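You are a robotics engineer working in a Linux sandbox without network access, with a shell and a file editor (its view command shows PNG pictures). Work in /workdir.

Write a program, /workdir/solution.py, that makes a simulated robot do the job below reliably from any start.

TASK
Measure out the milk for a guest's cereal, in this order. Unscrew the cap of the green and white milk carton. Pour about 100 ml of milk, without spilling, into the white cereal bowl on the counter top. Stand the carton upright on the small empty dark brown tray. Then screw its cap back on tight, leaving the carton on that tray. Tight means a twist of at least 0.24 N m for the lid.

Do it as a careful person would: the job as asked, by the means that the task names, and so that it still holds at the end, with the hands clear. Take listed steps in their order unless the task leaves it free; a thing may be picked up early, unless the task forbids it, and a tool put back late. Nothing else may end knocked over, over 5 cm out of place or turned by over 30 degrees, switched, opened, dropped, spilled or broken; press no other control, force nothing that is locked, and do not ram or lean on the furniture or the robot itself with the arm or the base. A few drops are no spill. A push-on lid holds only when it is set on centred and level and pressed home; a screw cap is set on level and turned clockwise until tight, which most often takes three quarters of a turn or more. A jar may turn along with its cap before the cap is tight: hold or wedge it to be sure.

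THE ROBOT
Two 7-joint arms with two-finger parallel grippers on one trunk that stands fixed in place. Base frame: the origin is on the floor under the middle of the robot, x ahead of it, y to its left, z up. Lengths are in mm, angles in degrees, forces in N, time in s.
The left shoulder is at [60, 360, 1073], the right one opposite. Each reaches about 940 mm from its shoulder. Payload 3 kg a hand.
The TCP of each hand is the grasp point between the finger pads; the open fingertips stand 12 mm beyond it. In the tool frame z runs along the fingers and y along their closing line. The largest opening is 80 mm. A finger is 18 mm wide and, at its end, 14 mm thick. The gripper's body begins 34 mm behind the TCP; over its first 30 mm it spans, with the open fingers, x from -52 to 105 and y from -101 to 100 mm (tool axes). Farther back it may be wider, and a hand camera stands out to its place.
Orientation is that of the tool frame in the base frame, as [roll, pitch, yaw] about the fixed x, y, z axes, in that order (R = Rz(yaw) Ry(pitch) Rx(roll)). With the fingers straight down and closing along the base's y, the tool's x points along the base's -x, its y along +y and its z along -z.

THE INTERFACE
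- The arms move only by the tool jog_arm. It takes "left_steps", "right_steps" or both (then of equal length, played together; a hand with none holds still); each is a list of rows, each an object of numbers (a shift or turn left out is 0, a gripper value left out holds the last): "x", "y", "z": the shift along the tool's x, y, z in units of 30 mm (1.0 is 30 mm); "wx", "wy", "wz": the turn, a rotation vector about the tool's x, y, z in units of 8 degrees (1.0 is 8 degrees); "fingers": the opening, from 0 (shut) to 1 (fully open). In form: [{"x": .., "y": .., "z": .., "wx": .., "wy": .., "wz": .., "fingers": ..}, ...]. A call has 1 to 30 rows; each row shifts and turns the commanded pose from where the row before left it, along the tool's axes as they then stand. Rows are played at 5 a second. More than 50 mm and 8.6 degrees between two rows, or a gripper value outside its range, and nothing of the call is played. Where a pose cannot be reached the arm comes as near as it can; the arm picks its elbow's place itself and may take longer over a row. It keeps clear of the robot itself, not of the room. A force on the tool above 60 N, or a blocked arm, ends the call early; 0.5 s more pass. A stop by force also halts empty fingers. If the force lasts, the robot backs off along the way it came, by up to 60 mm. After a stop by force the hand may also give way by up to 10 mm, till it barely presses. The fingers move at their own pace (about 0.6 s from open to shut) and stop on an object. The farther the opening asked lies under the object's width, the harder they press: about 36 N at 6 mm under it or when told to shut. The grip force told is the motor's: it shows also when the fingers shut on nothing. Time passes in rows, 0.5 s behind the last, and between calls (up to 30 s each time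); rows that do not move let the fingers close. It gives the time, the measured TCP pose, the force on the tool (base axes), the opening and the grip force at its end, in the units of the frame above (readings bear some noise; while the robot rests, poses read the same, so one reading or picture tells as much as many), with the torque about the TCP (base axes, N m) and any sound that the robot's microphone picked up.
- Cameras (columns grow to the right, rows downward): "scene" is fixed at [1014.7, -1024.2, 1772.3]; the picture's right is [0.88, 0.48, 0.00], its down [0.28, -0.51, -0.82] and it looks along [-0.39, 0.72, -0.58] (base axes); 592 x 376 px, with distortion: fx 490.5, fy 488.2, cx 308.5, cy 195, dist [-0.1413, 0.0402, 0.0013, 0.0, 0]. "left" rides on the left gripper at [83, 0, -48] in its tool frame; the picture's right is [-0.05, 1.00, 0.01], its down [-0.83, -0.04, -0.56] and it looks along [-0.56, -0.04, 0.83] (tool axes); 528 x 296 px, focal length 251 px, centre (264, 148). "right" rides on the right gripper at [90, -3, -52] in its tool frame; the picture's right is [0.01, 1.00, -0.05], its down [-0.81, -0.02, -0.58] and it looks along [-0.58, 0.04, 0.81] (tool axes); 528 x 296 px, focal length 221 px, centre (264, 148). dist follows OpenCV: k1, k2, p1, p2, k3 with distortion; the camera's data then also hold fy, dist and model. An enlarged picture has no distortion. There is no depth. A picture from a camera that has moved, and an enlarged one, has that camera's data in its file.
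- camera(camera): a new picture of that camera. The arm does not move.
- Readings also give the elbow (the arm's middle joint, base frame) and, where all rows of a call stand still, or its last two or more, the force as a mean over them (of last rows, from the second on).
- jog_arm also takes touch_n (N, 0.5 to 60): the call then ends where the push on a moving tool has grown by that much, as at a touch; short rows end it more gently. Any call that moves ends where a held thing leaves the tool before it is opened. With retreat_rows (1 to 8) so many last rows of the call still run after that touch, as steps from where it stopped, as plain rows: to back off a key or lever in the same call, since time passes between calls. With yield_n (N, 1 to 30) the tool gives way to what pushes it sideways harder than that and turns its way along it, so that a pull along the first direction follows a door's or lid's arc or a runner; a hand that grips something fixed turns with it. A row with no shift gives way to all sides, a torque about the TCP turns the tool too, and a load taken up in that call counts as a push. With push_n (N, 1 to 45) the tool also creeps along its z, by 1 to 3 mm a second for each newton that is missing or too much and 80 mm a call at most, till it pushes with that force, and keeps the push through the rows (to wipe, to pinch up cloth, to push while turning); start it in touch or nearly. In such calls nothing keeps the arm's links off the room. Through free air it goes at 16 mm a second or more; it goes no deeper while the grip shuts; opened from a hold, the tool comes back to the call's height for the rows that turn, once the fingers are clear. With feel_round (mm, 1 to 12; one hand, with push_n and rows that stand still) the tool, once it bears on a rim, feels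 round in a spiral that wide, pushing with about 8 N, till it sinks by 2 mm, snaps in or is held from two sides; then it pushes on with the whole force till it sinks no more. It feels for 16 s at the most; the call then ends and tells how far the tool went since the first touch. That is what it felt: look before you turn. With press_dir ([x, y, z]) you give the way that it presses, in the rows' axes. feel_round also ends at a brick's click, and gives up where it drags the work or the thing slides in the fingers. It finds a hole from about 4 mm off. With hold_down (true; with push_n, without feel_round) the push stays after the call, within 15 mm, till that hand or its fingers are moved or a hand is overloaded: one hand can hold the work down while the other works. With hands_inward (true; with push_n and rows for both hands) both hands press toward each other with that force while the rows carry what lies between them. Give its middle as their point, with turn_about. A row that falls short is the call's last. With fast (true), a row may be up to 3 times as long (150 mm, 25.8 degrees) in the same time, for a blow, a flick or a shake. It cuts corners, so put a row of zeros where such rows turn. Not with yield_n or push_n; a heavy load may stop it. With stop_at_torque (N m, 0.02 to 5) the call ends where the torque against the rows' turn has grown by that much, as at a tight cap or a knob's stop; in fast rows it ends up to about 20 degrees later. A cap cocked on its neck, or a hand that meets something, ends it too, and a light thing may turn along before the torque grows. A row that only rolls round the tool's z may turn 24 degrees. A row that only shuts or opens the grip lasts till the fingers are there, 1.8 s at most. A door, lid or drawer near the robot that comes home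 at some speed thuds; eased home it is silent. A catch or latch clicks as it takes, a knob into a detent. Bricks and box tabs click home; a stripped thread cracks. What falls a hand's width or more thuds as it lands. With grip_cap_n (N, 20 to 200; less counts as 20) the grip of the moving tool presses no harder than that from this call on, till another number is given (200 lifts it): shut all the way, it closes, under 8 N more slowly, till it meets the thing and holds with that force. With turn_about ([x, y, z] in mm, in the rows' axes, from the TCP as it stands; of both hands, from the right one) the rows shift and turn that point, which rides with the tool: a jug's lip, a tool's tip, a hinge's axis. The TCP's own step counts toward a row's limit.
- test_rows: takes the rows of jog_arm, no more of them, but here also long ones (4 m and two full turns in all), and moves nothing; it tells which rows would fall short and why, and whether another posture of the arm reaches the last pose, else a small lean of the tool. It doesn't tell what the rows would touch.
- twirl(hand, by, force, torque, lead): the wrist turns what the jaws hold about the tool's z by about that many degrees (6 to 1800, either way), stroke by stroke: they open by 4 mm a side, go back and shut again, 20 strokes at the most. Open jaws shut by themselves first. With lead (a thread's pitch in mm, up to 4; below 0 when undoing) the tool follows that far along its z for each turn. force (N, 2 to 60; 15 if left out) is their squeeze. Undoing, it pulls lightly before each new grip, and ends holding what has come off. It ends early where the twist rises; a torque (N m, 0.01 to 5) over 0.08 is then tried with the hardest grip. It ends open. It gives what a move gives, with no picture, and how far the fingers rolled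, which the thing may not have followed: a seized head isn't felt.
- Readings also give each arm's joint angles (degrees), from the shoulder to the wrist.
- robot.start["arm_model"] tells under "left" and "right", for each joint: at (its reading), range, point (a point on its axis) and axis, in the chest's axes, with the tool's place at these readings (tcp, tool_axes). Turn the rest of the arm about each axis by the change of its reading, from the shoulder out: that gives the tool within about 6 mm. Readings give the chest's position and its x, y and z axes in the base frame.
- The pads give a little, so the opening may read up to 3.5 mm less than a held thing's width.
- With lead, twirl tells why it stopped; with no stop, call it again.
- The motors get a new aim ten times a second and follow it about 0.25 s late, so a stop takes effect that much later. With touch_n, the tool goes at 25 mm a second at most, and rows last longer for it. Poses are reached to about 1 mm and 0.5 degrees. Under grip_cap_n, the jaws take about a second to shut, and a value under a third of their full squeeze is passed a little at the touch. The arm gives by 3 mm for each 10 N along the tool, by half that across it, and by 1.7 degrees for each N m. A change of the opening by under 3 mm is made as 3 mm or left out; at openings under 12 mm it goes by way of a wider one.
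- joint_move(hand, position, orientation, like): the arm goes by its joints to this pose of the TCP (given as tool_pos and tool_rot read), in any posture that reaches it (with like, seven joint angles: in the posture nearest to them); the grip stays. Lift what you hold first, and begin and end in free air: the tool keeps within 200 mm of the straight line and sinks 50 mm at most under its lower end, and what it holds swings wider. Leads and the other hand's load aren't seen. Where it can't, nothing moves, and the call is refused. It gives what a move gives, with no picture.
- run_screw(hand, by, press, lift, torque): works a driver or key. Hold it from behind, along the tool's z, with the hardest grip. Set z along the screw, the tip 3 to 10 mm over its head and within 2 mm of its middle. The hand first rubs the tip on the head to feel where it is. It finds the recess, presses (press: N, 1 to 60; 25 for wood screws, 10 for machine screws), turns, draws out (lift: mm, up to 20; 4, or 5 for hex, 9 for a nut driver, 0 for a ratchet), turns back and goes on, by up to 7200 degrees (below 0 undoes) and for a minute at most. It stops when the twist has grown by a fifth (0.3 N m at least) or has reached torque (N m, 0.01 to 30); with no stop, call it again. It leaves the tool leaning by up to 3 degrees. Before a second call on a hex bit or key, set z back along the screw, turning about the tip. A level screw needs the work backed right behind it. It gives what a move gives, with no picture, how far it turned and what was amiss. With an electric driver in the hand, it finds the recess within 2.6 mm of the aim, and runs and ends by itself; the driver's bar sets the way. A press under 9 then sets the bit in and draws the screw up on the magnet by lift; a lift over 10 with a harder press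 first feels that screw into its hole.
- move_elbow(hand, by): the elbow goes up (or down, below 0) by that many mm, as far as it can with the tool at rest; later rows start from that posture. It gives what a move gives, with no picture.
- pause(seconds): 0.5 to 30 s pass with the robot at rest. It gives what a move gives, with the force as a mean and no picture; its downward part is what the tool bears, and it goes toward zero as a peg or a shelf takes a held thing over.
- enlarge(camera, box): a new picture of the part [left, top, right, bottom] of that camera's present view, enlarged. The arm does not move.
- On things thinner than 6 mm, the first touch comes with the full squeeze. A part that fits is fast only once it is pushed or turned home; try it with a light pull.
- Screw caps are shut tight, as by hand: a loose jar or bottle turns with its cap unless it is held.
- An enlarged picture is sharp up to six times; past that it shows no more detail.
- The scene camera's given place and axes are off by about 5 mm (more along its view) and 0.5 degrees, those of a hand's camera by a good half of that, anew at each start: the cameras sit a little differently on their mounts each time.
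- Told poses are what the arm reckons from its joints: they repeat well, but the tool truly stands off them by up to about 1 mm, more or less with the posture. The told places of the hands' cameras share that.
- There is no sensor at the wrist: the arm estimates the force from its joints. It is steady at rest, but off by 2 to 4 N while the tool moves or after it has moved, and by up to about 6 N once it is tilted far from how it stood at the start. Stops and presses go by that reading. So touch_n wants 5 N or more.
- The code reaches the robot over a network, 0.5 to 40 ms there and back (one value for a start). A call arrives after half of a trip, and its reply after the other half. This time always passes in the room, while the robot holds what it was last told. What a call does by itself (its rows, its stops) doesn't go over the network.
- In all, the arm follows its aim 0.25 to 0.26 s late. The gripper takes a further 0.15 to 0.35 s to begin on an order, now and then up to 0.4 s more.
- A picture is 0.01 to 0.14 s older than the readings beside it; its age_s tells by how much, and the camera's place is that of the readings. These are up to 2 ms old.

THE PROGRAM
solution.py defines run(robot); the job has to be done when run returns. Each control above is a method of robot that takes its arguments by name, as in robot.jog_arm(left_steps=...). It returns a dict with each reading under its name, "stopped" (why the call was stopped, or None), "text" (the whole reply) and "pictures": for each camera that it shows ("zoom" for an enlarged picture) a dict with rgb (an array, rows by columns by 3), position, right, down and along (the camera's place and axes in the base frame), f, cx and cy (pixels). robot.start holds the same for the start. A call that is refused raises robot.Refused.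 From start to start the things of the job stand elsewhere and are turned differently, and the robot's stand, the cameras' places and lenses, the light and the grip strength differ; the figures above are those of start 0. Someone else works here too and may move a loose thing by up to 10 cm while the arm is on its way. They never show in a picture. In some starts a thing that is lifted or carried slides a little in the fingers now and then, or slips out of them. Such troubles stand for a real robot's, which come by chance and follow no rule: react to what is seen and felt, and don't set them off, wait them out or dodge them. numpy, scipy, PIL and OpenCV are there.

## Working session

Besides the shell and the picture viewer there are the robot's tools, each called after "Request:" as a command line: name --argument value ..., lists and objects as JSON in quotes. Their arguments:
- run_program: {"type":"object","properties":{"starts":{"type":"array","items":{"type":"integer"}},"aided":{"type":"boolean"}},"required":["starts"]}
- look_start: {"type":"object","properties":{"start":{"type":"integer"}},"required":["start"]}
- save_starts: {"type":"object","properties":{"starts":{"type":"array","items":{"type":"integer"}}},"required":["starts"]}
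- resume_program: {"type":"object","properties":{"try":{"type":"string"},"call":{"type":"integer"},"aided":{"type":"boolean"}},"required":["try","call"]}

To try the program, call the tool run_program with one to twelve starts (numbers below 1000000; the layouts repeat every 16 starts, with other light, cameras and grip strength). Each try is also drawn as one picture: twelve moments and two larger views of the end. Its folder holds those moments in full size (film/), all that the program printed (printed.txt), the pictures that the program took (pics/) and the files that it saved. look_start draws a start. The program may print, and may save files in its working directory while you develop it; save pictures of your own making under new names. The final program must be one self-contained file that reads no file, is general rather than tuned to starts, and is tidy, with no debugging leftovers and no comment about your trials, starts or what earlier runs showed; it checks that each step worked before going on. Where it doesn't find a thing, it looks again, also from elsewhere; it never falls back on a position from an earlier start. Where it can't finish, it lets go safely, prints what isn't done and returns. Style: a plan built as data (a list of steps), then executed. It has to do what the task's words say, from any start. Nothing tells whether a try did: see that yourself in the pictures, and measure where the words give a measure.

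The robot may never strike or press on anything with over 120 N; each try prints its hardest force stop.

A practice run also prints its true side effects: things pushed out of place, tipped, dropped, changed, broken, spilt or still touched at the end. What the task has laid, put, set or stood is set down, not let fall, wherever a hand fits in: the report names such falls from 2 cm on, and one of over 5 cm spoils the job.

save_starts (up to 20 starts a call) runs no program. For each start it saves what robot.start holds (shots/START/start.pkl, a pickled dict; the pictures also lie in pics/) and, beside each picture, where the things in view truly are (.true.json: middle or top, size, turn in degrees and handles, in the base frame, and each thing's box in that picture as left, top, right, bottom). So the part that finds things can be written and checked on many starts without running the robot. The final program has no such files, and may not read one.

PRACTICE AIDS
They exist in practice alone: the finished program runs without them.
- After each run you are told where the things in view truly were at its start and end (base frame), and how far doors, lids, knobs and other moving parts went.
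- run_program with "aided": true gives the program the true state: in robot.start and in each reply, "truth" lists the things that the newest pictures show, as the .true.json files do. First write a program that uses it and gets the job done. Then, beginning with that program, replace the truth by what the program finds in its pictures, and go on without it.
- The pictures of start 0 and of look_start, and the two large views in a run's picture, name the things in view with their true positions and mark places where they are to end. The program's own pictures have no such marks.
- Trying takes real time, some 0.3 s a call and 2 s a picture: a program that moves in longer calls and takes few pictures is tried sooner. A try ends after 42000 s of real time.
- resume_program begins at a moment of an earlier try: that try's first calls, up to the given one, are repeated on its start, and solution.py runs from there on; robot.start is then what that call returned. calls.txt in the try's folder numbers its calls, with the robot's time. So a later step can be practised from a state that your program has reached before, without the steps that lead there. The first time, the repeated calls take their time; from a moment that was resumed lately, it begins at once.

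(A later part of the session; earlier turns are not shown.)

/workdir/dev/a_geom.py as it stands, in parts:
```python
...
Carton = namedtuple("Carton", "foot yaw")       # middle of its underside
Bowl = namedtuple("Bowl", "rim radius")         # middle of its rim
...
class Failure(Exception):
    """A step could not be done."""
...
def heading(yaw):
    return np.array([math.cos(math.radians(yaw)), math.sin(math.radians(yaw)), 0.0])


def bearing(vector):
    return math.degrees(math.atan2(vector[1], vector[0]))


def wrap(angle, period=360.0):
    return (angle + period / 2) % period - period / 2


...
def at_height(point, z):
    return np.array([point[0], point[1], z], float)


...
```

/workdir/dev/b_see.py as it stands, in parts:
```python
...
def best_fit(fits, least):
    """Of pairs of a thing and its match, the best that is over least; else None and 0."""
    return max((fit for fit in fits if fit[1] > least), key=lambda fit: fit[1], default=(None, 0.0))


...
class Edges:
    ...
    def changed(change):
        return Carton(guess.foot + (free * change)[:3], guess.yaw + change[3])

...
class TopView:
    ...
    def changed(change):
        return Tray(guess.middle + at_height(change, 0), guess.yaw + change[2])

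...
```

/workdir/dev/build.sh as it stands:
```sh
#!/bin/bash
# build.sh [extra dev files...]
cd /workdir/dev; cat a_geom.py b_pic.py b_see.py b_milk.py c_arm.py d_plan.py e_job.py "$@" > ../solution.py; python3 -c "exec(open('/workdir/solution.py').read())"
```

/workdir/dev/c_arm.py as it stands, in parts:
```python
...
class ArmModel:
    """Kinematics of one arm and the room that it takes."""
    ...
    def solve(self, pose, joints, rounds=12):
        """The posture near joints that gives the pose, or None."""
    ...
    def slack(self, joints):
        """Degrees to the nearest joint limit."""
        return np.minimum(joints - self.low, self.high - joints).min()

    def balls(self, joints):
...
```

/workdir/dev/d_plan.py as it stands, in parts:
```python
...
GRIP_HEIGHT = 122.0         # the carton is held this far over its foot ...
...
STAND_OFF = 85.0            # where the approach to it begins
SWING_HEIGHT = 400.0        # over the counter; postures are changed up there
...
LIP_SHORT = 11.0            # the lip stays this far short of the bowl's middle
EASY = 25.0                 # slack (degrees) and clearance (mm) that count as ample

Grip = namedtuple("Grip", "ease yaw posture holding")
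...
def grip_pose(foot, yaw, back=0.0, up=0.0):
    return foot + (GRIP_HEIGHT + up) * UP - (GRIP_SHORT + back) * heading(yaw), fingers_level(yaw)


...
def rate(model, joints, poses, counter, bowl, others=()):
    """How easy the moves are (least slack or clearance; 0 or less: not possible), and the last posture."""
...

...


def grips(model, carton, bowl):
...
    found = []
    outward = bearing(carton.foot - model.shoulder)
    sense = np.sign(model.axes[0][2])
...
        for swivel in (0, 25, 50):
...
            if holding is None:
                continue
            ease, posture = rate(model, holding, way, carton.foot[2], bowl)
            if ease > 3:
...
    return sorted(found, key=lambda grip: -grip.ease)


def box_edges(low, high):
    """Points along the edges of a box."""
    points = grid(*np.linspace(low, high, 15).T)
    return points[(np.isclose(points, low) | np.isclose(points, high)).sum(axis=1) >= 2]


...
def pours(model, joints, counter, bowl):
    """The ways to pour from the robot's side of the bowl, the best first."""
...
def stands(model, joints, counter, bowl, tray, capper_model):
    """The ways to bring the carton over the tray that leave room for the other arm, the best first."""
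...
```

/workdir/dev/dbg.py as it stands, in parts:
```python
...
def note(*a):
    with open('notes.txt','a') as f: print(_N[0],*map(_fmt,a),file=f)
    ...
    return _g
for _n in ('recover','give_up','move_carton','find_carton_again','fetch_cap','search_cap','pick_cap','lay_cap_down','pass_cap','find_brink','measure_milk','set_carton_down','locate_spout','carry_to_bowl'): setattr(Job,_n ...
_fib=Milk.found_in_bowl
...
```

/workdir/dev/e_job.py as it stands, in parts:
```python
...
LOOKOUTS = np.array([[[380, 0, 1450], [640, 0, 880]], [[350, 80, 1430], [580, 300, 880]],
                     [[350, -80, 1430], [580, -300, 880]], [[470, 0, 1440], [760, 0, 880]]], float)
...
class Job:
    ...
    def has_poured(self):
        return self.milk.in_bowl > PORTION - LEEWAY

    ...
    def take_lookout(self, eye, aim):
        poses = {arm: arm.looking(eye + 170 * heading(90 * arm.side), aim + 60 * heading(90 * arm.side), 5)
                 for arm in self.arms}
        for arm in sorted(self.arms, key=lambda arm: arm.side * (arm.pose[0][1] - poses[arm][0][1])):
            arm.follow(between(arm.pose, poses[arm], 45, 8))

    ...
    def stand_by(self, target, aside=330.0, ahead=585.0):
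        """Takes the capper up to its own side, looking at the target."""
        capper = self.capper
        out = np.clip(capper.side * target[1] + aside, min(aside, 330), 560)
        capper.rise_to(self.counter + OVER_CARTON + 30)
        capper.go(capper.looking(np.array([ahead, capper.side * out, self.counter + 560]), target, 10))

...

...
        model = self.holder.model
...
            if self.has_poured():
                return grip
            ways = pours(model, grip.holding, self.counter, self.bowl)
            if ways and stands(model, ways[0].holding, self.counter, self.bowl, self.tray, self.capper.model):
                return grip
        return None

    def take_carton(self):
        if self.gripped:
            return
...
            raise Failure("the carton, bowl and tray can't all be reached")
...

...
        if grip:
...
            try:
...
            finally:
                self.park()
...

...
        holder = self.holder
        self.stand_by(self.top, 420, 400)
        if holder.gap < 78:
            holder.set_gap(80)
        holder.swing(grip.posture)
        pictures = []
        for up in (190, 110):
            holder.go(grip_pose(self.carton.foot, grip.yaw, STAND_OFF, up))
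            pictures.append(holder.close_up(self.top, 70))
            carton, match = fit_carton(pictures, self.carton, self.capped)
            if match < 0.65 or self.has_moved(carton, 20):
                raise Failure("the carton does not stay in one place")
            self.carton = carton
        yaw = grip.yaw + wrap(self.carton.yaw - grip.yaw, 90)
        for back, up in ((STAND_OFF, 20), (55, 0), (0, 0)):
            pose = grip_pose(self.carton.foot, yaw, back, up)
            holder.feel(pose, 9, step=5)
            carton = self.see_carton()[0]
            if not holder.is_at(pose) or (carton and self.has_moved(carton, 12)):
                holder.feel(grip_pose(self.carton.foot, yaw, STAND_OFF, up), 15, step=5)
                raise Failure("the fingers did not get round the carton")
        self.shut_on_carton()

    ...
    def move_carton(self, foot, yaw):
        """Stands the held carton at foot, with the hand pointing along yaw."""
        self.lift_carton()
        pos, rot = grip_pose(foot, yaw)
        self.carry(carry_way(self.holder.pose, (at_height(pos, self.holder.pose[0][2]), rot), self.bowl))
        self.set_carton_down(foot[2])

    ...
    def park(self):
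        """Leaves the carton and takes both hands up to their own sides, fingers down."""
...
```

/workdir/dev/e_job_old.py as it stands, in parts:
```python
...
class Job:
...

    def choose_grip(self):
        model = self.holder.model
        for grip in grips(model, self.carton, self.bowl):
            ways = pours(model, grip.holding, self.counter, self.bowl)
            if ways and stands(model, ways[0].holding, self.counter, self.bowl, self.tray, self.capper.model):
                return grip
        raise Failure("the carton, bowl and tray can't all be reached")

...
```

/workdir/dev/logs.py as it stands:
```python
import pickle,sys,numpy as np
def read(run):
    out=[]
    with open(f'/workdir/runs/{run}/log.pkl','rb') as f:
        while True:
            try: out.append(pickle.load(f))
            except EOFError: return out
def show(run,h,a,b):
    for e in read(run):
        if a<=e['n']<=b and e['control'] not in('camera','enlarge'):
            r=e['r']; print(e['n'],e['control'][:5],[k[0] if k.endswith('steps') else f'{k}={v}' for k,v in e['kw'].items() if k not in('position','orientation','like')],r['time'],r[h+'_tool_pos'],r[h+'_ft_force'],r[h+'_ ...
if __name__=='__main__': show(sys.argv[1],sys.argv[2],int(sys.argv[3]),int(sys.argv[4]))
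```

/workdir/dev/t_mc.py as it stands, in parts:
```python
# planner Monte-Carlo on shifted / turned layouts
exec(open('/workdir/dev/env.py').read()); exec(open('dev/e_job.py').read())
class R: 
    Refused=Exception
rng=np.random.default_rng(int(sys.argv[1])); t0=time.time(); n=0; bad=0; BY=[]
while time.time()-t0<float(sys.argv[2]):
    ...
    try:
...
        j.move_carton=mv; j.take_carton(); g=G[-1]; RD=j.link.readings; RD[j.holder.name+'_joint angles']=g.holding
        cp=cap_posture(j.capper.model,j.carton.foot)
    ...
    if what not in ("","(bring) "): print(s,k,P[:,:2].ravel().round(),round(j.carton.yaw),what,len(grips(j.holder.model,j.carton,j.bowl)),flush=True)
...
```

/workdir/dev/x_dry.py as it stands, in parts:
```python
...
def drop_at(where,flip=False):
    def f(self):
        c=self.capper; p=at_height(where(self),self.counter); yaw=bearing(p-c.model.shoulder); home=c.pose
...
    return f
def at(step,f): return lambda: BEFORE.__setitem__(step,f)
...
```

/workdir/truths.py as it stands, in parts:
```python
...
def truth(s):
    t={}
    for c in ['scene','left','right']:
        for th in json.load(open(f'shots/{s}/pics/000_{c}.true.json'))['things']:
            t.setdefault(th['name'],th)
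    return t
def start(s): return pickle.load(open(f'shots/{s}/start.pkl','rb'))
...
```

```bash
cd /workdir && python3 - <<'E'
p='dev/d_plan.py'; s=open(p).read()
old=s[s.index('def grips(model'):s.index('def box_edges')]
new='''def way_out(foot, yaw):
    """From the grip back and up to where postures are changed."""
    return [grip_pose(foot, yaw), grip_pose(foot, yaw, STAND_OFF),
            grip_pose(foot, yaw, STAND_OFF, SWING_HEIGHT - GRIP_HEIGHT)]


def grips(model, carton, bowl):
    """The ways to take the carton with the hand level and bent to the right, the easiest first."""
    found = []
    outward = bearing(carton.foot - model.shoulder)
    sense = np.sign(model.axes[0][2])
    for bend in np.arange((outward - carton.yaw - 15) % 90 + 15, 125, 90):
        way = way_out(carton.foot, outward - bend)
        for swivel in (0, 25, 50):
            holding = model.solve(way[0], np.array([sense * outward + swivel, 20, -swivel, 125, -100, 75, -25]), 40)
            if holding is None:
                continue
            ease, posture = rate(model, holding, way, carton.foot[2], bowl)
            if ease > 3:
                found.append(Grip(ease + 0.05 * model.slack(holding) - 0.1 * bend, outward - bend, posture, holding))
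    return sorted(found, key=lambda grip: -grip.ease)


'''
s=s.replace(old,new); open(p,'w').write(s)

p='dev/e_job.py'; s=open(p).read()
old=s[s.index('    def choose_grip(self):'):s.index('        self.stand_by(self.top, 420, 400)')]
new='''    def choose_grip(self, carton):
        """A way to take the carton from which the bowl and the tray can be reached, or None."""
        model = self.holder.model
        for grip in grips(model, carton, self.bowl):
            if self.has_poured():
                return grip
            ways = pours(model, grip.holding, self.counter, self.bowl)
            if ways and stands(model, ways[0].holding, self.counter, self.bowl, self.tray, self.capper.model):
                return grip
        return None

    def take_carton(self):
        if self.gripped:
            return
        grip = self.choose_grip(self.carton) or self.turn_carton()
        if grip is None:
            raise Failure("the carton, bowl and tray can't all be reached")
        self.reach_for_carton(grip)

    def turn_carton(self):
        """Has the other hand turn a carton that the holder can't take as it stands; gives the grip then, or None."""
        (foot, yaw), model, found = self.carton, self.capper.model, []
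        afterward = {by: self.choose_grip(Carton(foot, yaw + by)) for by in range(-60, 61, 10)}
        for grip, by in itertools.product(grips(model, self.carton, self.bowl), filter(afterward.get, afterward)):
            ease = rate(model, grip.holding, way_out(foot, grip.yaw + by), self.counter, self.bowl)[0]
            found.append(((grip, by), min(ease, grip.ease, afterward[by].ease) - 0.03 * abs(by)))
        grip, by = best_fit(found, 0)[0] or (None, 0)
        if grip:
            self.capper, self.holder = self.holder, self.capper
            try:
                self.reach_for_carton(grip)
                self.move_carton(self.carton.foot, grip.yaw + by)
            finally:
                self.park()
                self.capper, self.holder = self.holder, self.capper
        return self.choose_grip(self.carton)

    def reach_for_carton(self, grip):
        """Grips the standing carton; both cameras watch on the way that it stays where it is."""
        holder = self.holder
'''
s=s.replace(old,new); open(p,'w').write(s)

p='dev/t_mc.py'; s=open(p).read()
s=s.replace("g=j.choose_grip(); RD","""j.reach_for_carton=lambda g:G.append(g); G=[]; j.park=lambda:None
        def mv(foot,yaw): j.carton=Carton(foot,j.carton.yaw+yaw-G[-1].yaw); BY.append((round(bearing(foot-j.holder.model.shoulder)-G[-1].yaw),round(yaw-G[-1].yaw)))
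        j.move_carton=mv; j.take_carton(); g=G[-1]; RD""").replace("n=0; bad=0","n=0; bad=0; BY=[]").replace("print(n,'layouts',bad,'bad')","print(n,'layouts',bad,'bad',sorted(BY))")
open(p,'w').write(s)
E
dev/build.sh; python3 dev/t_mc.py 2 500 | tail -25; cat dev/x_dry.py dev/x_ids.py | cut -c1-220
```

```text
2 2 [ 611.   19.  687. -310.  643.  219.] 25 the carton, bowl and tray can't all be reached 0
9 2 [ 729.  -34.  770. -232.  618.   67.] 27 the carton, bowl and tray can't all be reached 0
8 1 [ 654.  -11.  649. -173.  619.  255.] 113 the carton, bowl and tray can't all be reached 0
8 0 [ 733.  -64.  746. -227.  602.  220.] 20 the carton, bowl and tray can't all be reached 0
3 2 [635. 220. 793. 262. 468. 499.] 26 the carton, bowl and tray can't all be reached 3
9 3 [ 752.  -34.  778. -234.  682.  133.] 114 the carton, bowl and tray can't all be reached 0
2 1 [ 609.   82.  683. -295.  621.  251.] 119 the carton, bowl and tray can't all be reached 0
9 3 [ 739. -120.  810. -310.  634.   26.] 6 the carton, bowl and tray can't all be reached 0
9 0 [ 855.  -42.  787. -242.  683.  122.] 39 the carton, bowl and tray can't all be reached 0
3 3 [630. 159. 788. 200. 450. 352.] 127 the carton, bowl and tray can't all be reached 0
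8 2 [ 628.   10.  675. -186.  554.  345.] 115 the carton, bowl and tray can't all be reached 0
3 2 [626. 219. 774. 286. 511. 354.] 37 the carton, bowl and tray can't all be reached 0
9 0 [ 676.  -70.  754. -240.  626.  117.] 18 the carton, bowl and tray can't all be reached 0
3 1 [614. 166. 831. 202. 426. 352.] 32 the carton, bowl and tray can't all be reached 0
8 0 [ 646.   33.  712. -231.  634.  232.] 110 the carton, bowl and tray can't all be reached 0
12 0 [ 590.   48.  738. -317.  612.  246.] 24 the carton, bowl and tray can't all be reached 0
3 2 [598. 270. 748. 334. 403. 375.] 155 the carton, bowl and tray can't all be reached 0
3 1 [637. 208. 762. 302. 432. 375.] 131 the carton, bowl and tray can't all be reached 0
3 1 [587. 197. 693. 315. 384. 366.] 41 the carton, bowl and tray can't all be reached 0
9 3 [ 704.  -97.  759. -291.  610.   58.] 101 the carton, bowl and tray can't all be reached 0
2 2 [ 586.   57.  675. -268.  633.  206.] 120 the carton, bowl and tray can't all be reached 0
8 1 [ 621.  -30.  671. -273.  589.  237.] 106 the carton, bowl and tray can't all be reached 0
8 2 [ 671.  -17.  710. -215.  590.  300.] 16 the carton, bowl and tray can't all be reached 0
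3 2 [615. 271. 772. 318. 448. 531.] 120 the carton, bowl and tray can't all be reached 3
884 layouts 49 bad [(115, 30)]
def _dry_brink(self):
    before=self.watch_bowl()
    for t in (30,37,43,48):
        self.tip([t]); pic=self.watch_bowl(); stir(before,pic,self.bowl); before=pic
    if 'tipped' in BEFORE: BEFORE.pop('tipped')(self)
def _dry_measure(self,first,expected): self.milk.in_bowl=100 if expected>0 else 0
def dry():
    global pouring_tilts
    Job.find_brink=_dry_brink; Job.measure_milk=_dry_measure; pouring_tilts=lambda v,a,s:[s-4,s-8]
def once(name,before=None,after=None,skip=0,when=lambda job:True):
    f=getattr(Job,name); n=[0]
    def _g(self,*a,**k):
        hit=False
        if when(self): hit=n[0]==skip; n[0]+=1
        if hit and before: note('HOOK before',name); before(self)
        r=f(self,*a,**k)
        if hit and after: note('HOOK after',name); r=after(self,r) or r
        return r
    setattr(Job,name,_g)
def spout_off(d,axis=0):
    def after(self,r): self.carton=self.carton._replace(foot=self.carton.foot+d*self.capper.pose[1][:,axis])
    return lambda: once('locate_spout',after=after,when=lambda j:j.has_poured())
def drop(self): self.capper.set_gap(CAP_OPENING); self.link.wait(1.5); self.capper.set_gap(0)
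def drop_at(where,flip=False):
    def f(self):
        c=self.capper; p=at_height(where(self),self.counter); yaw=bearing(p-c.model.shoulder); home=c.pose
        c.rise_to(self.counter+330); c.go((p+330*UP,fingers_down(yaw))); c.go((p+20*UP,fingers_down(yaw))); c.set_gap(CAP_OPENING); c.rise_to(self.counter+350); c.set_gap(0)
    return f
def at(step,f): return lambda: BEFORE.__setitem__(step,f)
def move(name,by):
    def f(self,r=None):
        t=r or getattr(self,name); t=t._replace(**{t._fields[0]:t[0]+np.array([*by,0.])}); setattr(self,name,t); return t
    return f
def fail(self,r=None): raise Failure('forced')
def flip_at(where):
    def f(self):
        self.park(); self.capper,self.holder=self.holder,self.capper
        import types
        c,h=self.capper,self.holder
        def facing(arm,back):
            rot=fingers_level(-90*arm.side)@turn(UP,90*arm.side if arm is c else 0); return np.array([520,0,self.counter+SWING_HEIGHT])-back*rot[:,2],rot
        c.set_gap(CAP_OPENING)
        for arm,back in ((h,100),(c,100),(h,0),(c,45)): arm.go(facing(arm,back))
        c.feel(facing(c,9),9); c.grip(30); h.set_gap(CAP_OPENING); c.go(facing(c,100),step=15)
        self.capper,self.holder=h,c; self.park()
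        p=at_height(where(self),self.counter); rot=picking_turn(c.model,p,0,self.bowl,self.carton); note('flip to',p)
        c.go((p+320*UP,rot)); c.go((p+18*UP,rot)); c.set_gap(CAP_OPENING); self.park(); h.set_gap(0)
    return f
def drop_on_neck():
    def f(self): self.capper.go(self.over_spout(30),step=8); drop(self)
    once('leave_spout',before=f)
IDS={134884778: 0, 125556117: 1, 125776277: 2, 128624820: 3, 130374719: 4, 129184660: 5, 130835033: 6, 135184664: 7, 126545960: 8, 127255954: 9, 127284777: 10, 133064489: 11, 126884718: 12, 135554687: 13, 130634966: 14, 
def start_id(robot): p=robot.start['left_tool_pos']; return IDS.get(round(p[0]*10)+round(p[2]*10)*10000)
SCEN={}
_run=run
def run(robot):
    i=start_id(robot); note('START',i)
    for f in SCEN.get(i,()): f()
    _run(robot)
```

```bash
cd /workdir && cat > /tmp/map.py <<'E'
exec(open('/workdir/dev/env.py').read())
d=truths.start(0); z=880
for h in ('right','left'):
    M=ArmModel(d,h); print(h,M.low,M.high,M.rest,M.axes[0], bearing(M.tcp-M.shoulder))
bowl=Bowl(np.array([2000,0,936.]),67)
sense=np.sign(M.axes[0][2]); outward=-30
print('     ',*[f'{s:4d}' for s in range(-110,111,10)])
for dist in (560,620,700,780,820):
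    foot=at_height(M.shoulder+dist*heading(outward),z); row=[]; js={}
    for sl in range(-110,111,10):
        yaw=outward-sl; best=-1; m=np.sign(sl)
        for swivel in (0,25,50):
            seed=np.array([sense*outward+m*swivel,20,-m*swivel,125,-100*m,75,-25*m])
            h=M.solve(grip_pose(foot,yaw),seed,40)
            if h is None: continue
            e,p=rate(M,h,way_out(foot,yaw),z,bowl)
            if e>best: best=e; js[sl]=(h.round(),p.round())
        row.append(best)
    print(dist,' ',*[f'{round(e):4d}' for e in row])
print(grips(M,Carton(np.array([611,19,z]),25),bowl))
E
python3 /tmp/map.py | cut -c1-400
```

```text
right [-164.  -99. -164.   27. -164.  -33. -209.] [164.  99. 164. 174. 164. 179. 119.] [  2.6 -26.5   0.2 108.3   0.1  98.2   2.7] [0. 0. 1.] 2.8640138842602934
left [-164.  -99. -164.   27. -164.  -33. -209.] [164.  99. 164. 174. 164. 179. 119.] [ 25.8  -5.3   6.9  83.2   0.7 102.   32.9] [ 0.  0. -1.] -33.30796262625163
      -110 -100  -90  -80  -70  -60  -50  -40  -30  -20  -10    0   10   20   30   40   50   60   70   80   90  100  110
560     21   -1   -1   -1   -1   -1   -1   -1   -1   -1   -1   -1   -1   -1   -1   -1   -1   -1   -1   -1   -1   -1   21
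620     -1   -1   -1   -1   -1   -1   -1   -1   -1   -1   -1   -1   -1   -1   -1   -1   -1   -1   -1   -1   -1   -1   -1
700     -1   -1   -1   -1   -1   -1   -1   -1   -1   -1   -1   -1   -1   -1   -1   -1   -1   -1   -1   -1   -1   -1   -1
780     -1   -1   -1   -1   -1   -1   -1   -1   -1   -1   -1   -1   -1   -1   -1   -1   -1   -1   -1   -1   -1   -1   -1
820     -1   -1   -1   -1   -1   -1   -1   -1   -1   -1   -1   -1   -1   -1   -1   -1   -1   -1   -1   -1   -1   -1   -1
[]
```

```bash
cd /workdir && sed -i 's/m=np.sign(sl)/m=-np.sign(sl)/; /^print(grips/d' /tmp/map.py && cat >> /tmp/map.py <<'E'
for h in ('right','left'):
    M=ArmModel(d,h); print(h, M.axes.round(1).tolist())
for sl in (-50,50):
    m=-np.sign(sl); foot=at_height(M.shoulder+700*heading(outward),z)
    h=M.solve(grip_pose(foot,outward-sl),np.array([sense*outward+m*25,20,-m*25,125,-100*m,75,-25*m]),40); b=M.balls(h)[13:]; print(sl,h,(b[:,2]-b[:,3]-z).round())
E
python3 /tmp/map.py | cut -c1-250 | tail -11
```

```text
left [-164.  -99. -164.   27. -164.  -33. -209.] [164.  99. 164. 174. 164. 179. 119.] [ 25.8  -5.3   6.9  83.2   0.7 102.   32.9] [ 0.  0. -1.] -33.30796262625163
      -110 -100  -90  -80  -70  -60  -50  -40  -30  -20  -10    0   10   20   30   40   50   60   70   80   90  100  110
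560     25   25   25   25   25   25   25   23   17   13    0   -1    0   13   17   23   25   25   25   25   25   25   25
620     -1   25   25   25   25   25   25   25   25   18    2   -1    2   18   25   25   25   25   25   25   25   25   -1
700     -1   -1   17   25   25   25   25   25   25   20    3   -1    3   20   25   25   25   25   25   25   17   -1   -1
780     -1   -1   -1   -1   25   25   25   25   25   23    4   -1    4   23   25   25   25   25   25   -1   -1   -1   -1
820     -1   -1   -1   -1   15   25   25   25   25   25    5   -1    5   25   25   25   25   25   15   -1   -1   -1   -1
right [[0.0, 0.0, 1.0], [-0.0, 1.0, 0.0], [-0.4, -0.0, 0.9], [-0.0, 1.0, -0.0], [1.0, 0.0, 0.1], [-0.0, 1.0, -0.0], [0.0, -0.0, -1.0]]
left [[0.0, 0.0, -1.0], [0.4, 0.9, 0.0], [0.1, -0.0, -1.0], [0.5, 0.8, 0.0], [-0.8, 0.5, -0.2], [0.5, 0.8, 0.0], [-0.0, 0.0, 1.0]]
-50 [  59.5   30.3  -17.9  110.  -105.2   66.9  -35.8] [138. 182. 275. 326. 312. 372. 374. 359. 322. 240.]
50 [  0.5  30.3  17.9 110.  105.2  66.9  35.8] [138.  95. 176. 244. 312. 372. 359. 374. 322. 240.]
```

View /workdir/runs/017_start4/film/07_205s.png

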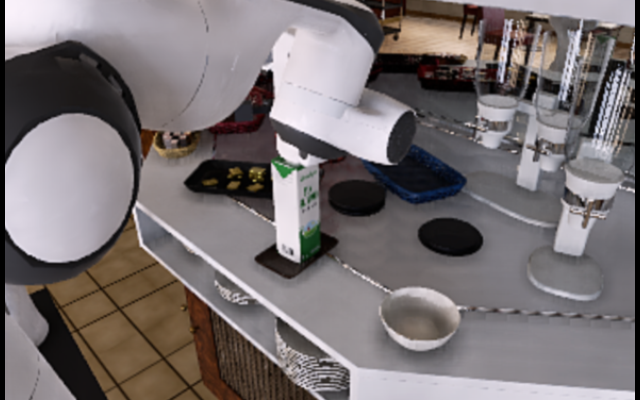

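```bash
cd /workdir && python3 - <<'E'
p='dev/d_plan.py'; s=open(p).read()
old=s[s.index('def grips(model'):s.index('def box_edges')]
new='''def grips(model, carton, bowl):
    """The ways to take the carton from the side that faces the other arm, the easiest first."""
    found = []
    outward = bearing(carton.foot - model.shoulder)
    side, sense = np.sign(model.shoulder[1]), np.sign(model.axes[0][2])
    for bend in np.arange((side * (carton.yaw - outward) - 12) % 90 + 12, 125, 90):
        yaw = outward + side * bend
        way = way_out(carton.foot, yaw)
        for swivel in (0, 25, 50):
            holding = model.solve(way[0], np.array([sense * outward + swivel, 20, -swivel, 125, -100, 75, -25]), 40)
            if holding is None:
                continue
            ease, posture = rate(model, holding, way, carton.foot[2], bowl)
            if ease > 3:
                found.append(Grip(ease + 0.05 * model.slack(holding) - 0.1 * bend, yaw, posture, holding))
    return sorted(found, key=lambda grip: -grip.ease)


'''
s=s.replace(old,new); open(p,'w').write(s)
E
dev/build.sh; python3 dev/t_mc.py 2 500 | tail -25 | cut -c1-700
```

```text
3 0 [604. 241. 795. 345. 433. 426.] 78 the carton, bowl and tray can't all be reached 3
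3 2 [576. 240. 735. 279. 435. 513.] 2 the carton, bowl and tray can't all be reached 3
3 2 [635. 220. 793. 262. 468. 499.] 26 the carton, bowl and tray can't all be reached 3
9 0 [ 855.  -42.  787. -242.  683.  122.] 39 the carton, bowl and tray can't all be reached 0
3 2 [615. 271. 772. 318. 448. 531.] 120 the carton, bowl and tray can't all be reached 3
903 layouts 5 bad [(-77, 10), (-76, 10), (-75, 10), (-75, 10), (-67, 20), (-65, 30), (-64, 30), (-62, -20), (-60, -20), (-59, -20), (-58, -30), (-58, -30), (-58, -20), (-58, -20), (-57, -20), (-57, -20), (-57, -20), (-56, -20), (-56, -20), (-56, -20), (-56, -20), (-55, -20), (-55, -20), (-54, -20), (-54, -20), (-54, -20), (-53, -20), (-52, -20), (-52, -10), (-51, -20), (-51, -10), (-50, -20), (-49, -20), (-47, -20), (-47, -10), (-46, -20), (-46, -20), (-44, -20)]
```

```bash
cd /workdir && python3 - <<'E'
p='dev/e_job.py'; s=open(p).read()
old=s[s.index('    def take_carton(self):'):s.index('    def reach_for_carton')]
new='''    def take_carton(self):
        if self.gripped:
            return
        grip = self.choose_grip(self.carton)
        if grip is None or grip.ease < AWKWARD:
            self.turn_carton()
            grip = self.choose_grip(self.carton)
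        if grip is None:
            raise Failure("the carton, bowl and tray can't all be reached")
        self.reach_for_carton(grip)

    def turn_carton(self):
        """Has the other hand, if it can, turn the carton so that the holder takes it with ease."""
        (foot, yaw), model, found = self.carton, self.capper.model, []
        afterward = {by: self.choose_grip(Carton(foot, yaw + by)) for by in range(-60, 61, 10)}
        for grip, by in itertools.product(grips(model, self.carton, self.bowl), filter(afterward.get, afterward)):
            ease = rate(model, grip.holding, way_out(foot, grip.yaw + by), self.counter, self.bowl)[0]
            found.append(((grip, by), min(ease, afterward[by].ease) - 0.03 * abs(by)))
        best = best_fit(found, AWKWARD)[0]
        if best is None:
            return
        grip, by = best
        self.capper, self.holder = self.holder, self.capper
        try:
            self.reach_for_carton(grip)
            self.move_carton(self.carton.foot, grip.yaw + by)
        finally:
            self.park()
            self.capper, self.holder = self.holder, self.capper

'''
s=s.replace(old,new); open(p,'w').write(s)
p='dev/d_plan.py'; s=open(p).read()
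s=s.replace('''EASY = 25.0                 # slack (degrees) and clearance (mm) that count as ample
''','''EASY = 25.0                 # slack (degrees) and clearance (mm) that count as ample ...
AWKWARD = 6.0               # ... and as scant
''')
open(p,'w').write(s)
E
cat > /tmp/g.py <<'E'
exec(open('/workdir/dev/env.py').read())
for s in range(16):
    d=truths.start(s); T=truths.truth(s); c=T['milk carton']; z=c['foot_top_z'][0]
    carton=Carton(at_height(c['centre'],z),c['yaw']); bowl=Bowl(at_height(T['cereal bowl']['centre'],z+56),67.5); o=[]
    for h in ('right','left'):
        M=ArmModel(d,h); o.append(sorted({round(abs(g.yaw-bearing(carton.foot-M.shoulder))):round(g.ease) for g in grips(M,carton,bowl)[::-1]}.items()))
    print(s,*o)
E
python3 /tmp/g.py
```

```text
0 [(52, 22)] [(14, 9)]
1 [(32, 23)] [(37, 24)]
2 [(67, 22)] [(92, 19)]
3 [(20, 23)] [(41, 23)]
4 [(54, 22)] [(16, 11)]
5 [(96, 18)] [(58, 22)]
6 [(88, 19)] [(78, 21)]
7 [(28, 15)] [(39, 24)]
8 [(45, 23)] [(17, 14)]
9 [(25, 24)] [(31, 24)]
10 [(33, 10), (123, 7)] [(40, 24)]
11 [(90, 19)] [(64, 22)]
12 [(86, 20)] [(76, 21)]
13 [(85, 20)] [(73, 21)]
14 [(97, 18)] [(62, 22)]
15 [(78, 20)] [(83, 20)]
```

```bash
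cd /workdir && cat > dev/x_s2.py <<'E'
def preturn(bend):
    def f(self):
        foot,yaw=self.carton; want=bearing(foot-self.holder.model.shoulder)-bend; m=self.capper.model
        c=[((g,by),rate(m,g.holding,way_out(foot,g.yaw+by),self.counter,self.bowl)[0]) for g in grips(m,self.carton,self.bowl) for by in wrap(want-yaw,90)+np.array([-90,0,90])]
        g,by=best_fit(c,0)[0]; note('PRETURN',g.yaw,by)
        self.capper,self.holder=self.holder,self.capper
        try: self.reach_for_carton(g); self.move_carton(self.carton.foot,g.yaw+by)
        finally: self.park(); self.capper,self.holder=self.holder,self.capper
        self.take_lookout(*LOOKOUTS[0])
    return at('take_carton',f)
def parked(f):
    def g(self): self.park(); f(self)
    return g
SCEN={3:[dry,preturn(0)],9:[dry,preturn(0)],8:[dry,preturn(7)],2:[dry,preturn(10)],11:[dry,preturn(14)],1:[dry,preturn(16)],5:[dry,preturn(13)],
 4:[dry],7:[dry],13:[dry],10:[dry],6:[dry,at('screw_cap_on',parked(drop_at(lambda j:np.array([573,42,0.]))))]}
E
sed -i "s/'recover','give_up',/'recover','give_up','turn_carton',/" dev/dbg.py
dev/build.sh dbg.py x_ids.py x_dry.py x_s2.py
```

```text
(no output)
```

Request:
run_program --starts '[3,9,8,2,11,5,4,7,13]'

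```text
start 3: the program ran to its end; ended at 265 s after 158 calls; force stops 0; side effects: none; picture: runs/019_start3/film.png
truly, at the start (base frame, mm): milk carton middle [610.0, 212.0, 1002.0], turned -154.0 degrees; cereal bowl middle [765.0, 263.0, 915.0], turned 108.0 degrees; bill tray middle [418.0, 393.0, 891.0], turned 105.0 degrees; lid middle [610.0, 212.0, 1116.0], turned -154.0 degrees; hopper lid middle [675.0, 512.0, 911.0], turned -95.0 degrees; butter portion middle [457.0, 661.0, 908.0], turned -112.0 degrees; hopper lid middle [675.0, 512.0, 895.0], turned -95.0 degrees; butter portion middle [524.0, 656.0, 897.0], turned 53.0 degrees; butter portion middle [457.0, 661.0, 897.0], turned -35.0 degrees
truly, at the end (base frame, mm): milk carton middle [424.0, 398.0, 1006.0], turned -149.0 degrees; cereal bowl middle [765.0, 263.0, 915.0], turned 108.0 degrees; bill tray middle [418.0, 393.0, 891.0], turned 105.0 degrees; lid middle [424.0, 398.0, 1120.0], turned -43.0 degrees; breakfast plate middle [547.0, 229.0, 829.0], turned 48.0 degrees; butter portion middle [457.0, 661.0, 908.0], turned -112.0 degrees; butter portion middle [457.0, 661.0, 897.0], turned -35.0 degrees; butter portion middle [402.0, 700.0, 897.0], turned -176.0 degrees; butter portion middle [524.0, 656.0, 897.0], turned 53.0 degrees; hopper lid middle [675.0, 512.0, 911.0], turned -95.0 degrees; hopper lid middle [675.0, 512.0, 895.0], turned -95.0 degrees; butter portion middle [486.0, 710.0, 897.0], turned -81.0 degrees; butter tray middle [423.0, 733.0, 901.0], turned -47.0 degrees; butter portion middle [363.0, 745.0, 897.0], turned 41.0 degrees; butter portion middle [438.0, 747.0, 919.0], turned -55.0 degrees; butter portion middle [438.0,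 747.0, 908.0], turned -56.0 degrees
truly, parts that move: single dispenser knob turns from 0 (shut) to 360 (open) degrees: -0 at the start, -0 to -0 on the way, -0 at the end; left dispenser knob turns from 0 (shut) to 360 (open) degrees: 0 at the start, 0 to 0 on the way, 0 at the end; right dispenser knob turns from 0 (shut) to 360 (open) degrees: 0 at the start, 0 to 0 on the way, 0 at the end
Done, with about 100 ml of milk in the bowl.

start 9: the program ran to its end; ended at 290 s after 160 calls; force stops 0; side effects: none; picture: runs/019_start9/film.png
truly, at the start (base frame, mm): milk carton middle [727.0, -88.0, 994.0], turned -93.0 degrees; cereal bowl middle [780.0, -283.0, 906.0], turned -119.0 degrees; bill tray middle [636.0, 68.0, 883.0], turned -101.0 degrees; lid middle [721.0, -88.0, 1109.0], turned -93.0 degrees; butter portion middle [823.0, 193.0, 900.0], turned -156.0 degrees; butter portion middle [811.0, 258.0, 888.0], turned 140.0 degrees; butter portion middle [823.0, 193.0, 888.0], turned -79.0 degrees
truly, at the end (base frame, mm): milk carton middle [630.0, 77.0, 997.0], turned -101.0 degrees; cereal bowl middle [780.0, -283.0, 906.0], turned -119.0 degrees; bill tray middle [636.0, 68.0, 883.0], turned -101.0 degrees; lid middle [630.0, 77.0, 1112.0], turned 6.0 degrees; butter portion middle [823.0, 193.0, 900.0], turned -156.0 degrees; butter portion middle [823.0, 193.0, 888.0], turned -79.0 degrees; butter portion middle [811.0, 258.0, 888.0], turned 140.0 degrees; breakfast plate middle [707.0, 129.0, 745.0], turned 127.0 degrees; butter portion middle [867.0, 142.0, 888.0], turned 9.0 degrees; breakfast plate middle [707.0, 130.0, 736.0], turned -166.0 degrees; butter portion middle [814.0, 318.0, 888.0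], turned -3.0 degrees; butter tray middle [849.0, 267.0, 893.0], turned -91.0 degrees; butter portion middle [878.0, 207.0, 888.0], turned -124.0 degrees; butter portion middle [869.0, 267.0, 912.0], turned -99.0 degrees; butter portion middle [869.0, 267.0, 900.0], turned -100.0 degrees; butter portion middle [869.0, 267.0, 888.0], turned 94.0 degrees
truly, parts that move: single dispenser knob turns from 0 (shut) to 360 (open) degrees: -0 at the start, -0 to -0 on the way, -0 at the end
Done, with about 100 ml of milk in the bowl.

start 8: the program ran to its end; ended at 277 s after 151 calls; force stops 0; side effects: none; picture: runs/019_start8/film.png
truly, at the start (base frame, mm): milk carton middle [650.0, -29.0, 996.0], turned 164.0 degrees; cereal bowl middle [697.0, -225.0, 908.0], turned -129.0 degrees; bill tray middle [606.0, 236.0, 885.0], turned 94.0 degrees; lid middle [650.0, -29.0, 1110.0], turned 164.0 degrees; butter portion middle [783.0, 314.0, 901.0], turned -154.0 degrees; butter portion middle [783.0, 314.0, 891.0], turned -77.0 degrees; butter portion middle [769.0, 378.0, 891.0], turned 143.0 degrees; butter portion middle [826.0, 390.0, 911.0], turned -97.0 degrees; butter portion middle [830.0, 265.0, 891.0], turned 11.0 degrees; butter portion middle [770.0, 439.0, 891.0], turned -1.0 degrees; butter portion middle [826.0, 390.0, 901.0], turned -98.0 degrees; butter tray middle [806.0, 389.0, 895.0], turned -88.0 degrees
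truly, at the end (base frame, mm): milk carton middle [611.0, 237.0, 1000.0], turned -176.0 degrees; cereal bowl middle [697.0, -225.0, 908.0], turned -129.0 degrees; bill tray middle [606.0, 236.0, 885.0], turned 94.0 degrees; lid middle [611.0, 237.0, 1114.0], turned -67.0 degrees; butter portion middle [783.0, 314.0, 901.0], turned -154.0 degrees; butter portion middle [783.0, 314.0, 891.0], turned -77.0 degrees; butter portion middle [769.0, 378.0, 891.0], turned 143.0 degrees; butter portion middle [830.0, 265.0, 891.0], turned 11.0 degrees; butter portion middle [770.0, 439.0, 891.0], turned -1.0 degrees; butter tray middle [806.0, 389.0, 895.0], turned -88.0 degrees; butter portion middle [838.0, 330.0, 891.0], turned -122.0 degrees; butter portion middle [826.0, 390.0, 911.0], turned -97.0 degrees; butter portion middle [826.0, 390.0, 901.0], turned -98.0 degrees; butter portion middle [826.0, 390.0, 891.0], turned 96.0 degrees; butter portion middle [773.0, 509.0, 891.0], turned 124.0 degrees; butter portion middle [830.0, 455.0, 901.0], turned -142.0 degrees
truly, parts that move: single dispenser knob turns from 0 (shut) to 360 (open) degrees: -0 at the start, -0 to -0 on the way, -0 at the end
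Done, with about 100 ml of milk in the bowl.

start 2: the program ran to its end; ended at 281 s after 152 calls; force stops 0; side effects: none; picture: runs/019_start2/film.png
truly, at the start (base frame, mm): milk carton middle [588.0, 21.0, 1003.0], turned -121.0 degrees; cereal bowl middle [699.0, -298.0, 915.0], turned -99.0 degrees; bill tray middle [577.0, 190.0, 893.0], turned -99.0 degrees; lid middle [588.0, 21.0, 1118.0], turned -121.0 degrees; butter portion middle [782.0, 286.0, 910.0], turned -126.0 degrees; butter portion middle [739.0, 337.0, 898.0], turned 170.0 degrees; butter portion middle [782.0, 286.0, 898.0], turned -49.0 degrees; butter portion middle [785.0, 374.0, 921.0], turned -69.0 degrees; butter portion middle [712.0, 390.0, 898.0], turned 27.0 degrees; butter portion middle [785.0, 374.0, 910.0], turned -70.0 degrees; butter tray middle [767.0, 364.0, 903.0], turned -61.0 degrees; butter portion middle [785.0, 374.0, 898.0], turned 124.0 degrees; butter portion middle [823.0, 326.0, 898.0], turned -95.0 degrees; butter portion middle [757.0, 433.0, 910.0], turned -114.0 degrees; butter portion middle [846.0, 265.0, 898.0], turned 39.0 degrees; butter portion middle [682.0, 454.0, 898.0], turned 152.0 degrees
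truly, at the end (base frame, mm): milk carton middle [582.0, 196.0, 1007.0], turned 171.0 degrees; cereal bowl middle [699.0, -298.0, 915.0], turned -99.0 degrees; bill tray middle [577.0, 191.0, 893.0], turned -99.0 degrees; lid middle [582.0, 196.0, 1122.0], turned -63.0 degrees; butter portion middle [739.0, 337.0, 898.0], turned 170.0 degrees; butter portion middle [712.0, 390.0, 898.0], turned 27.0 degrees; butter portion middle [782.0, 286.0, 910.0], turned -126.0 degrees; butter portion middle [782.0, 286.0, 898.0], turned -49.0 degrees; bread plate middle [540.0, 408.0, 788.0], turned 119.0 degrees; butter portion middle [682.0, 454.0, 898.0], turned 152.0 degrees; butter tray middle [767.0, 364.0, 903.0], turned -61.0 degrees; butter portion middle [785.0, 374.0, 921.0], turned -69.0 degrees; butter portion middle [785.0, 374.0, 910.0], turned -70.0 degrees; butter portion middle [785.0, 374.0, 898.0], turned 124.0 degrees; butter portion middle [757.0, 433.0, 910.0], turned -114.0 degrees; butter portion middle [757.0, 433.0, 898.0], turned 123.0 degrees
Done, with about 100 ml of milk in the bowl.

start 11: the program ran to its end; ended at 217 s after 121 calls; force stops 0; side effects: none; picture: runs/019_start11/film.png
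truly, at the start (base frame, mm): milk carton middle [629.0, -30.0, 994.0], turned -150.0 degrees; cereal bowl middle [757.0, -357.0, 906.0], turned -42.0 degrees; bill tray middle [571.0, 247.0, 884.0], turned -95.0 degrees; lid middle [629.0, -30.0, 1109.0], turned -150.0 degrees; single cereal hopper middle [989.0, -406.0, 1215.0], turned -68.0 degrees; single dispenser knob middle [929.0, -430.0, 1070.0], turned to -0.0 degrees (shut 0.0, open 360.0)
truly, at the end (base frame, mm): milk carton middle [575.0, 248.0, 998.0], turned 175.0 degrees; cereal bowl middle [757.0, -357.0, 906.0], turned -42.0 degrees; bill tray middle [570.0, 246.0, 884.0], turned -95.0 degrees; lid middle [575.0, 248.0, 1113.0], turned -52.0 degrees; butter portion middle [728.0, 384.0, 889.0], turned 28.0 degrees; butter portion middle [755.0, 330.0, 889.0], turned 171.0 degrees; butter portion middle [697.0, 447.0, 889.0], turned 153.0 degrees; butter portion middle [799.0, 280.0, 899.0], turned -126.0 degrees; butter portion middle [799.0, 280.0, 889.0], turned -48.0 degrees; butter tray middle [783.0, 358.0, 894.0], turned -60.0 degrees; butter portion middle [801.0, 368.0, 910.0], turned -68.0 degrees; butter portion middle [772.0, 427.0, 899.0], turned -113.0 degrees; butter portion middle [801.0, 368.0, 899.0], turned -70.0 degrees; butter portion middle [772.0, 427.0, 889.0], turned 123.0 degrees; butter portion middle [801.0, 368.0, 889.0], turned 124.0 degrees; butter portion middle [839.0, 321.0, 889.0], turned -94.0 degrees
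truly, parts that move: single dispenser knob turns from 0 (shut) to 360 (open) degrees: -0 at the start, -0 to -0 on the way, -0 at the end
Done, with about 100 ml of milk in the bowl.

start 5: the program ran to its end; ended at 234 s after 124 calls; force stops 0; side effects: none; picture: runs/019_start5/film.png
truly, at the start (base frame, mm): milk carton middle [628.0, -59.0, 989.0], turned 22.0 degrees; cereal bowl middle [681.0, -272.0, 900.0], turned 126.0 degrees; bill tray middle [563.0, 199.0, 878.0], turned 81.0 degrees; lid middle [628.0, -59.0, 1103.0], turned 22.0 degrees
truly, at the end (base frame, mm): milk carton middle [567.0, 200.0, 993.0], turned -9.0 degrees; cereal bowl middle [681.0, -272.0, 900.0], turned 126.0 degrees; bill tray middle [563.0, 194.0, 878.0], turned 82.0 degrees; lid middle [567.0, 200.0, 1107.0], turned 122.0 degrees; butter portion middle [746.0, 309.0, 895.0], turned -171.0 degrees; butter portion middle [746.0, 309.0, 884.0], turned -94.0 degrees; butter portion middle [751.0, 375.0, 884.0], turned 125.0 degrees; butter portion middle [803.0, 308.0, 884.0], turned -140.0 degrees; butter tray middle [790.0, 374.0, 888.0], turned -106.0 degrees; butter portion middle [809.0, 369.0, 906.0], turned -114.0 degrees; butter portion middle [809.0, 369.0, 895.0], turned -115.0 degrees; butter portion middle [770.0, 432.0, 884.0], turned -18.0 degrees; butter portion middle [809.0, 369.0, 884.0], turned 79.0 degrees; butter portion middle [831.0, 430.0, 895.0], turned -159.0 degrees
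truly, parts that move: single dispenser knob turns from 0 (shut) to 360 (open) degrees: -0 at the start, -0 to -0 on the way, -0 at the end
Done, with about 100 ml of milk in the bowl.

start 4: the program ran to its end; ended at 272 s after 164 calls; force stops 0; side effects: none; picture: runs/019_start4/film.png
truly, at the start (base frame, mm): milk carton middle [569.0, -93.0, 989.0], turned -26.0 degrees; cereal bowl middle [613.0, -272.0, 900.0], turned -101.0 degrees; bill tray middle [607.0, 57.0, 880.0], turned -170.0 degrees; lid middle [569.0, -93.0, 1104.0], turned -26.0 degrees
truly, at the end (base frame, mm): milk carton middle [608.0, 58.0, 995.0], turned 12.0 degrees; cereal bowl middle [613.0, -272.0, 900.0], turned -101.0 degrees; bill tray middle [607.0, 57.0, 880.0], turned -170.0 degrees; lid middle [606.0, 58.0, 1109.0], turned 80.0 degrees; breakfast plate middle [550.0, -101.0, 817.0], turned -17.0 degrees; breakfast plate middle [551.0, -101.0, 808.0], turned -170.0 degrees; breakfast plate middle [551.0, -101.0, 800.0], turned -94.0 degrees; breakfast plate middle [551.0, -101.0, 791.0], turned 11.0 degrees; breakfast plate middle [550.0, -101.0, 783.0], turned -151.0 degrees; breakfast plate middle [551.0, -101.0, 775.0], turned -124.0 degrees; breakfast plate middle [551.0, -101.0, 766.0], turned 52.0 degrees; breakfast plate middle [551.0, -101.0, 758.0], turned -54.0 degrees; breakfast plate middle [551.0, -102.0, 749.0], turned 33.0 degrees; breakfast plate middle [579.0, 196.0, 758.0], turned -17.0 degrees; breakfast plate middle [551.0, -102.0, 741.0], turned -170.0 degrees; breakfast plate middle [579.0, 196.0, 749.0], turned -166.0 degrees
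truly, parts that move: single dispenser knob turns from 0 (shut) to 360 (open) degrees: -0 at the start, -0 to -0 on the way, -0 at the end
Done, with about 100 ml of milk in the bowl.

start 7: the program ran to its end; ended at 166 s after 91 calls; force stops 0; side effects: none; picture: runs/019_start7/film.png
truly, at the start (base frame, mm): milk carton middle [579.0, -151.0, 1003.0], turned -6.0 degrees; cereal bowl middle [693.0, -372.0, 917.0], turned -30.0 degrees; bill tray middle [558.0, 281.0, 893.0], turned 99.0 degrees; lid middle [579.0, -151.0, 1118.0], turned -6.0 degrees
truly, at the end (base frame, mm): milk carton middle [560.0, 282.0, 1007.0], turned 9.0 degrees; cereal bowl middle [693.0, -372.0, 917.0], turned -30.0 degrees; bill tray middle [558.0, 281.0, 893.0], turned 99.0 degrees; lid middle [560.0, 282.0, 1122.0], turned 119.0 degrees; butter portion middle [757.0, 246.0, 899.0], turned 0.0 degrees; butter portion middle [759.0, 316.0, 899.0], turned 125.0 degrees; butter portion middle [756.0, 186.0, 899.0], turned 143.0 degrees; butter portion middle [772.0, 121.0, 910.0], turned -153.0 degrees; butter tray middle [794.0, 197.0, 903.0], turned -88.0 degrees; butter portion middle [772.0, 121.0, 899.0], turned -76.0 degrees; butter portion middle [814.0, 198.0, 921.0], turned -96.0 degrees; butter portion middle [816.0, 263.0, 910.0], turned -141.0 degrees; butter portion middle [814.0, 198.0, 910.0], turned -97.0 degrees; butter portion middle [816.0, 263.0, 899.0], turned 95.0 degrees; butter portion middle [814.0, 198.0, 899.0], turned 96.0 degrees; butter portion middle [826.0, 138.0, 899.0], turned -122.0 degrees
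truly, parts that move: single dispenser knob turns from 0 (shut) to 360 (open) degrees: -0 at the start, -0 to -0 on the way, -0 at the end
Done, with about 100 ml of milk in the bowl.

start 13: the program ran to its end; ended at 170 s after 91 calls; force stops 0; side effects: none; picture: runs/019_start13/film.png
truly, at the start (base frame, mm): milk carton middle [572.0, -123.0, 1000.0], turned -60.0 degrees; cereal bowl middle [624.0, -423.0, 911.0], turned 49.0 degrees; bill tray middle [580.0, 108.0, 889.0], turned -101.0 degrees; lid middle [572.0, -123.0, 1114.0], turned -60.0 degrees
truly, at the end (base frame, mm): milk carton middle [585.0, 110.0, 1004.0], turned -11.0 degrees; cereal bowl middle [624.0, -423.0, 911.0], turned 49.0 degrees; bill tray middle [580.0, 108.0, 889.0], turned -101.0 degrees; lid middle [585.0, 110.0, 1118.0], turned 50.0 degrees; butter portion middle [728.0, 245.0, 894.0], turned 34.0 degrees; butter portion middle [691.0, 305.0, 894.0], turned 159.0 degrees; breakfast plate middle [595.0, 95.0, 768.0], turned -75.0 degrees; butter portion middle [761.0, 195.0, 894.0], turned 177.0 degrees; breakfast plate middle [595.0, 95.0, 760.0], turned 137.0 degrees; breakfast plate middle [595.0, 95.0, 751.0], turned 112.0 degrees; breakfast plate middle [595.0, 95.0, 743.0], turned 179.0 degrees; butter tray middle [786.0, 226.0, 899.0], turned -54.0 degrees; butter portion middle [810.0, 150.0, 905.0], turned -119.0 degrees; butter portion middle [767.0, 293.0, 905.0], turned -107.0 degrees; butter portion middle [802.0, 237.0, 916.0], turned -62.0 degrees; butter portion middle [810.0, 150.0, 894.0], turned -42.0 degrees
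truly, parts that move: single dispenser knob turns from 0 (shut) to 360 (open) degrees: -0 at the start, -0 to -0 on the way, -0 at the end
Done, with about 100 ml of milk in the bowl.
```

```bash
cd /workdir; for s in 3 9 8 2 11 5 4 7 13; do echo "== $s: $(grep -E "FAILURE|PRETURN|turn_carton|heard|recover|fetch_cap|pass_cap|TIGHT|sank" runs/019_start$s/notes.txt | cut -c1-130 | tr '\n' '|')"; done; python3 dev/logs.py 019_start4 left 0 1000 | grep "push_n\|twirl" | cut -c1-200
```

```text
== 3: 14 PRETURN 26.288 19.896|45 > turn_carton 63.4|149    stop twirl TIGHT 242.0|
== 9: 10 PRETURN -2.944 25.674|41 > turn_carton 61.0|151    stop twirl TIGHT 275.0|
== 8: 10 PRETURN -15.686 37.917|41 > turn_carton 61.0|142    stop twirl TIGHT 273.0|
== 2: 10 PRETURN 59.395 -33.45|41 > turn_carton 57.0|143    stop twirl TIGHT 272.0|
== 11: 9 PRETURN 31.017 -15.041|112    stop twirl TIGHT 291.0|
== 5: 10 PRETURN 22.457 -7.779|115    stop twirl TIGHT 272.0|
== 4: 47 FAILURE the bowl is not seen any more ['perform', 'pour_milk', 'carry_to_bowl', 'look_for']|47 > recover 85.4|83 FAILURE the bowl is not seen any more ['perform', 'pour_milk', 'carry_to_bowl', 'look_for']|83 > recover 133.2|155    stop twirl TIGHT 273.0|
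== 7: 82    stop twirl TIGHT 266.0|
== 13: 82    stop twirl TIGHT 273.0|
31 twirl ['hand=left', 'by=-1080', 'force=30.0', 'lead=-1.0'] 70.5 [568.3, -90.9, 1116.3] [0.4, -0.6, -2.8] 26.4 26.1 it has come off its thread and is still held fingers rolled: -420.0 strokes: 3
153 jog_a ['l', 'push_n=8'] 218.5 [607.5, 59.3, 1119.7] [0.6, 0.5, 8.7] 26.1 37.4 
154 jog_a ['l', 'push_n=8', 'feel_round=5'] 235.2 [612.7, 58.5, 1120.3] [-4.6, 2.5, 7.0] 26.1 37.8  the left tool went since the first touch: [5.2, -0.8, 0.5]
155 twirl ['hand=left', 'by=900', 'force=30.0', 'lead=3.0', 'torque=0.45'] 262.5 [611.2, 57.6, 1117.7] [0.2, -1.9, -0.8] 40.4 0.0 the twist at the wrist rose to the torque asked for fingers rolled: 27
```

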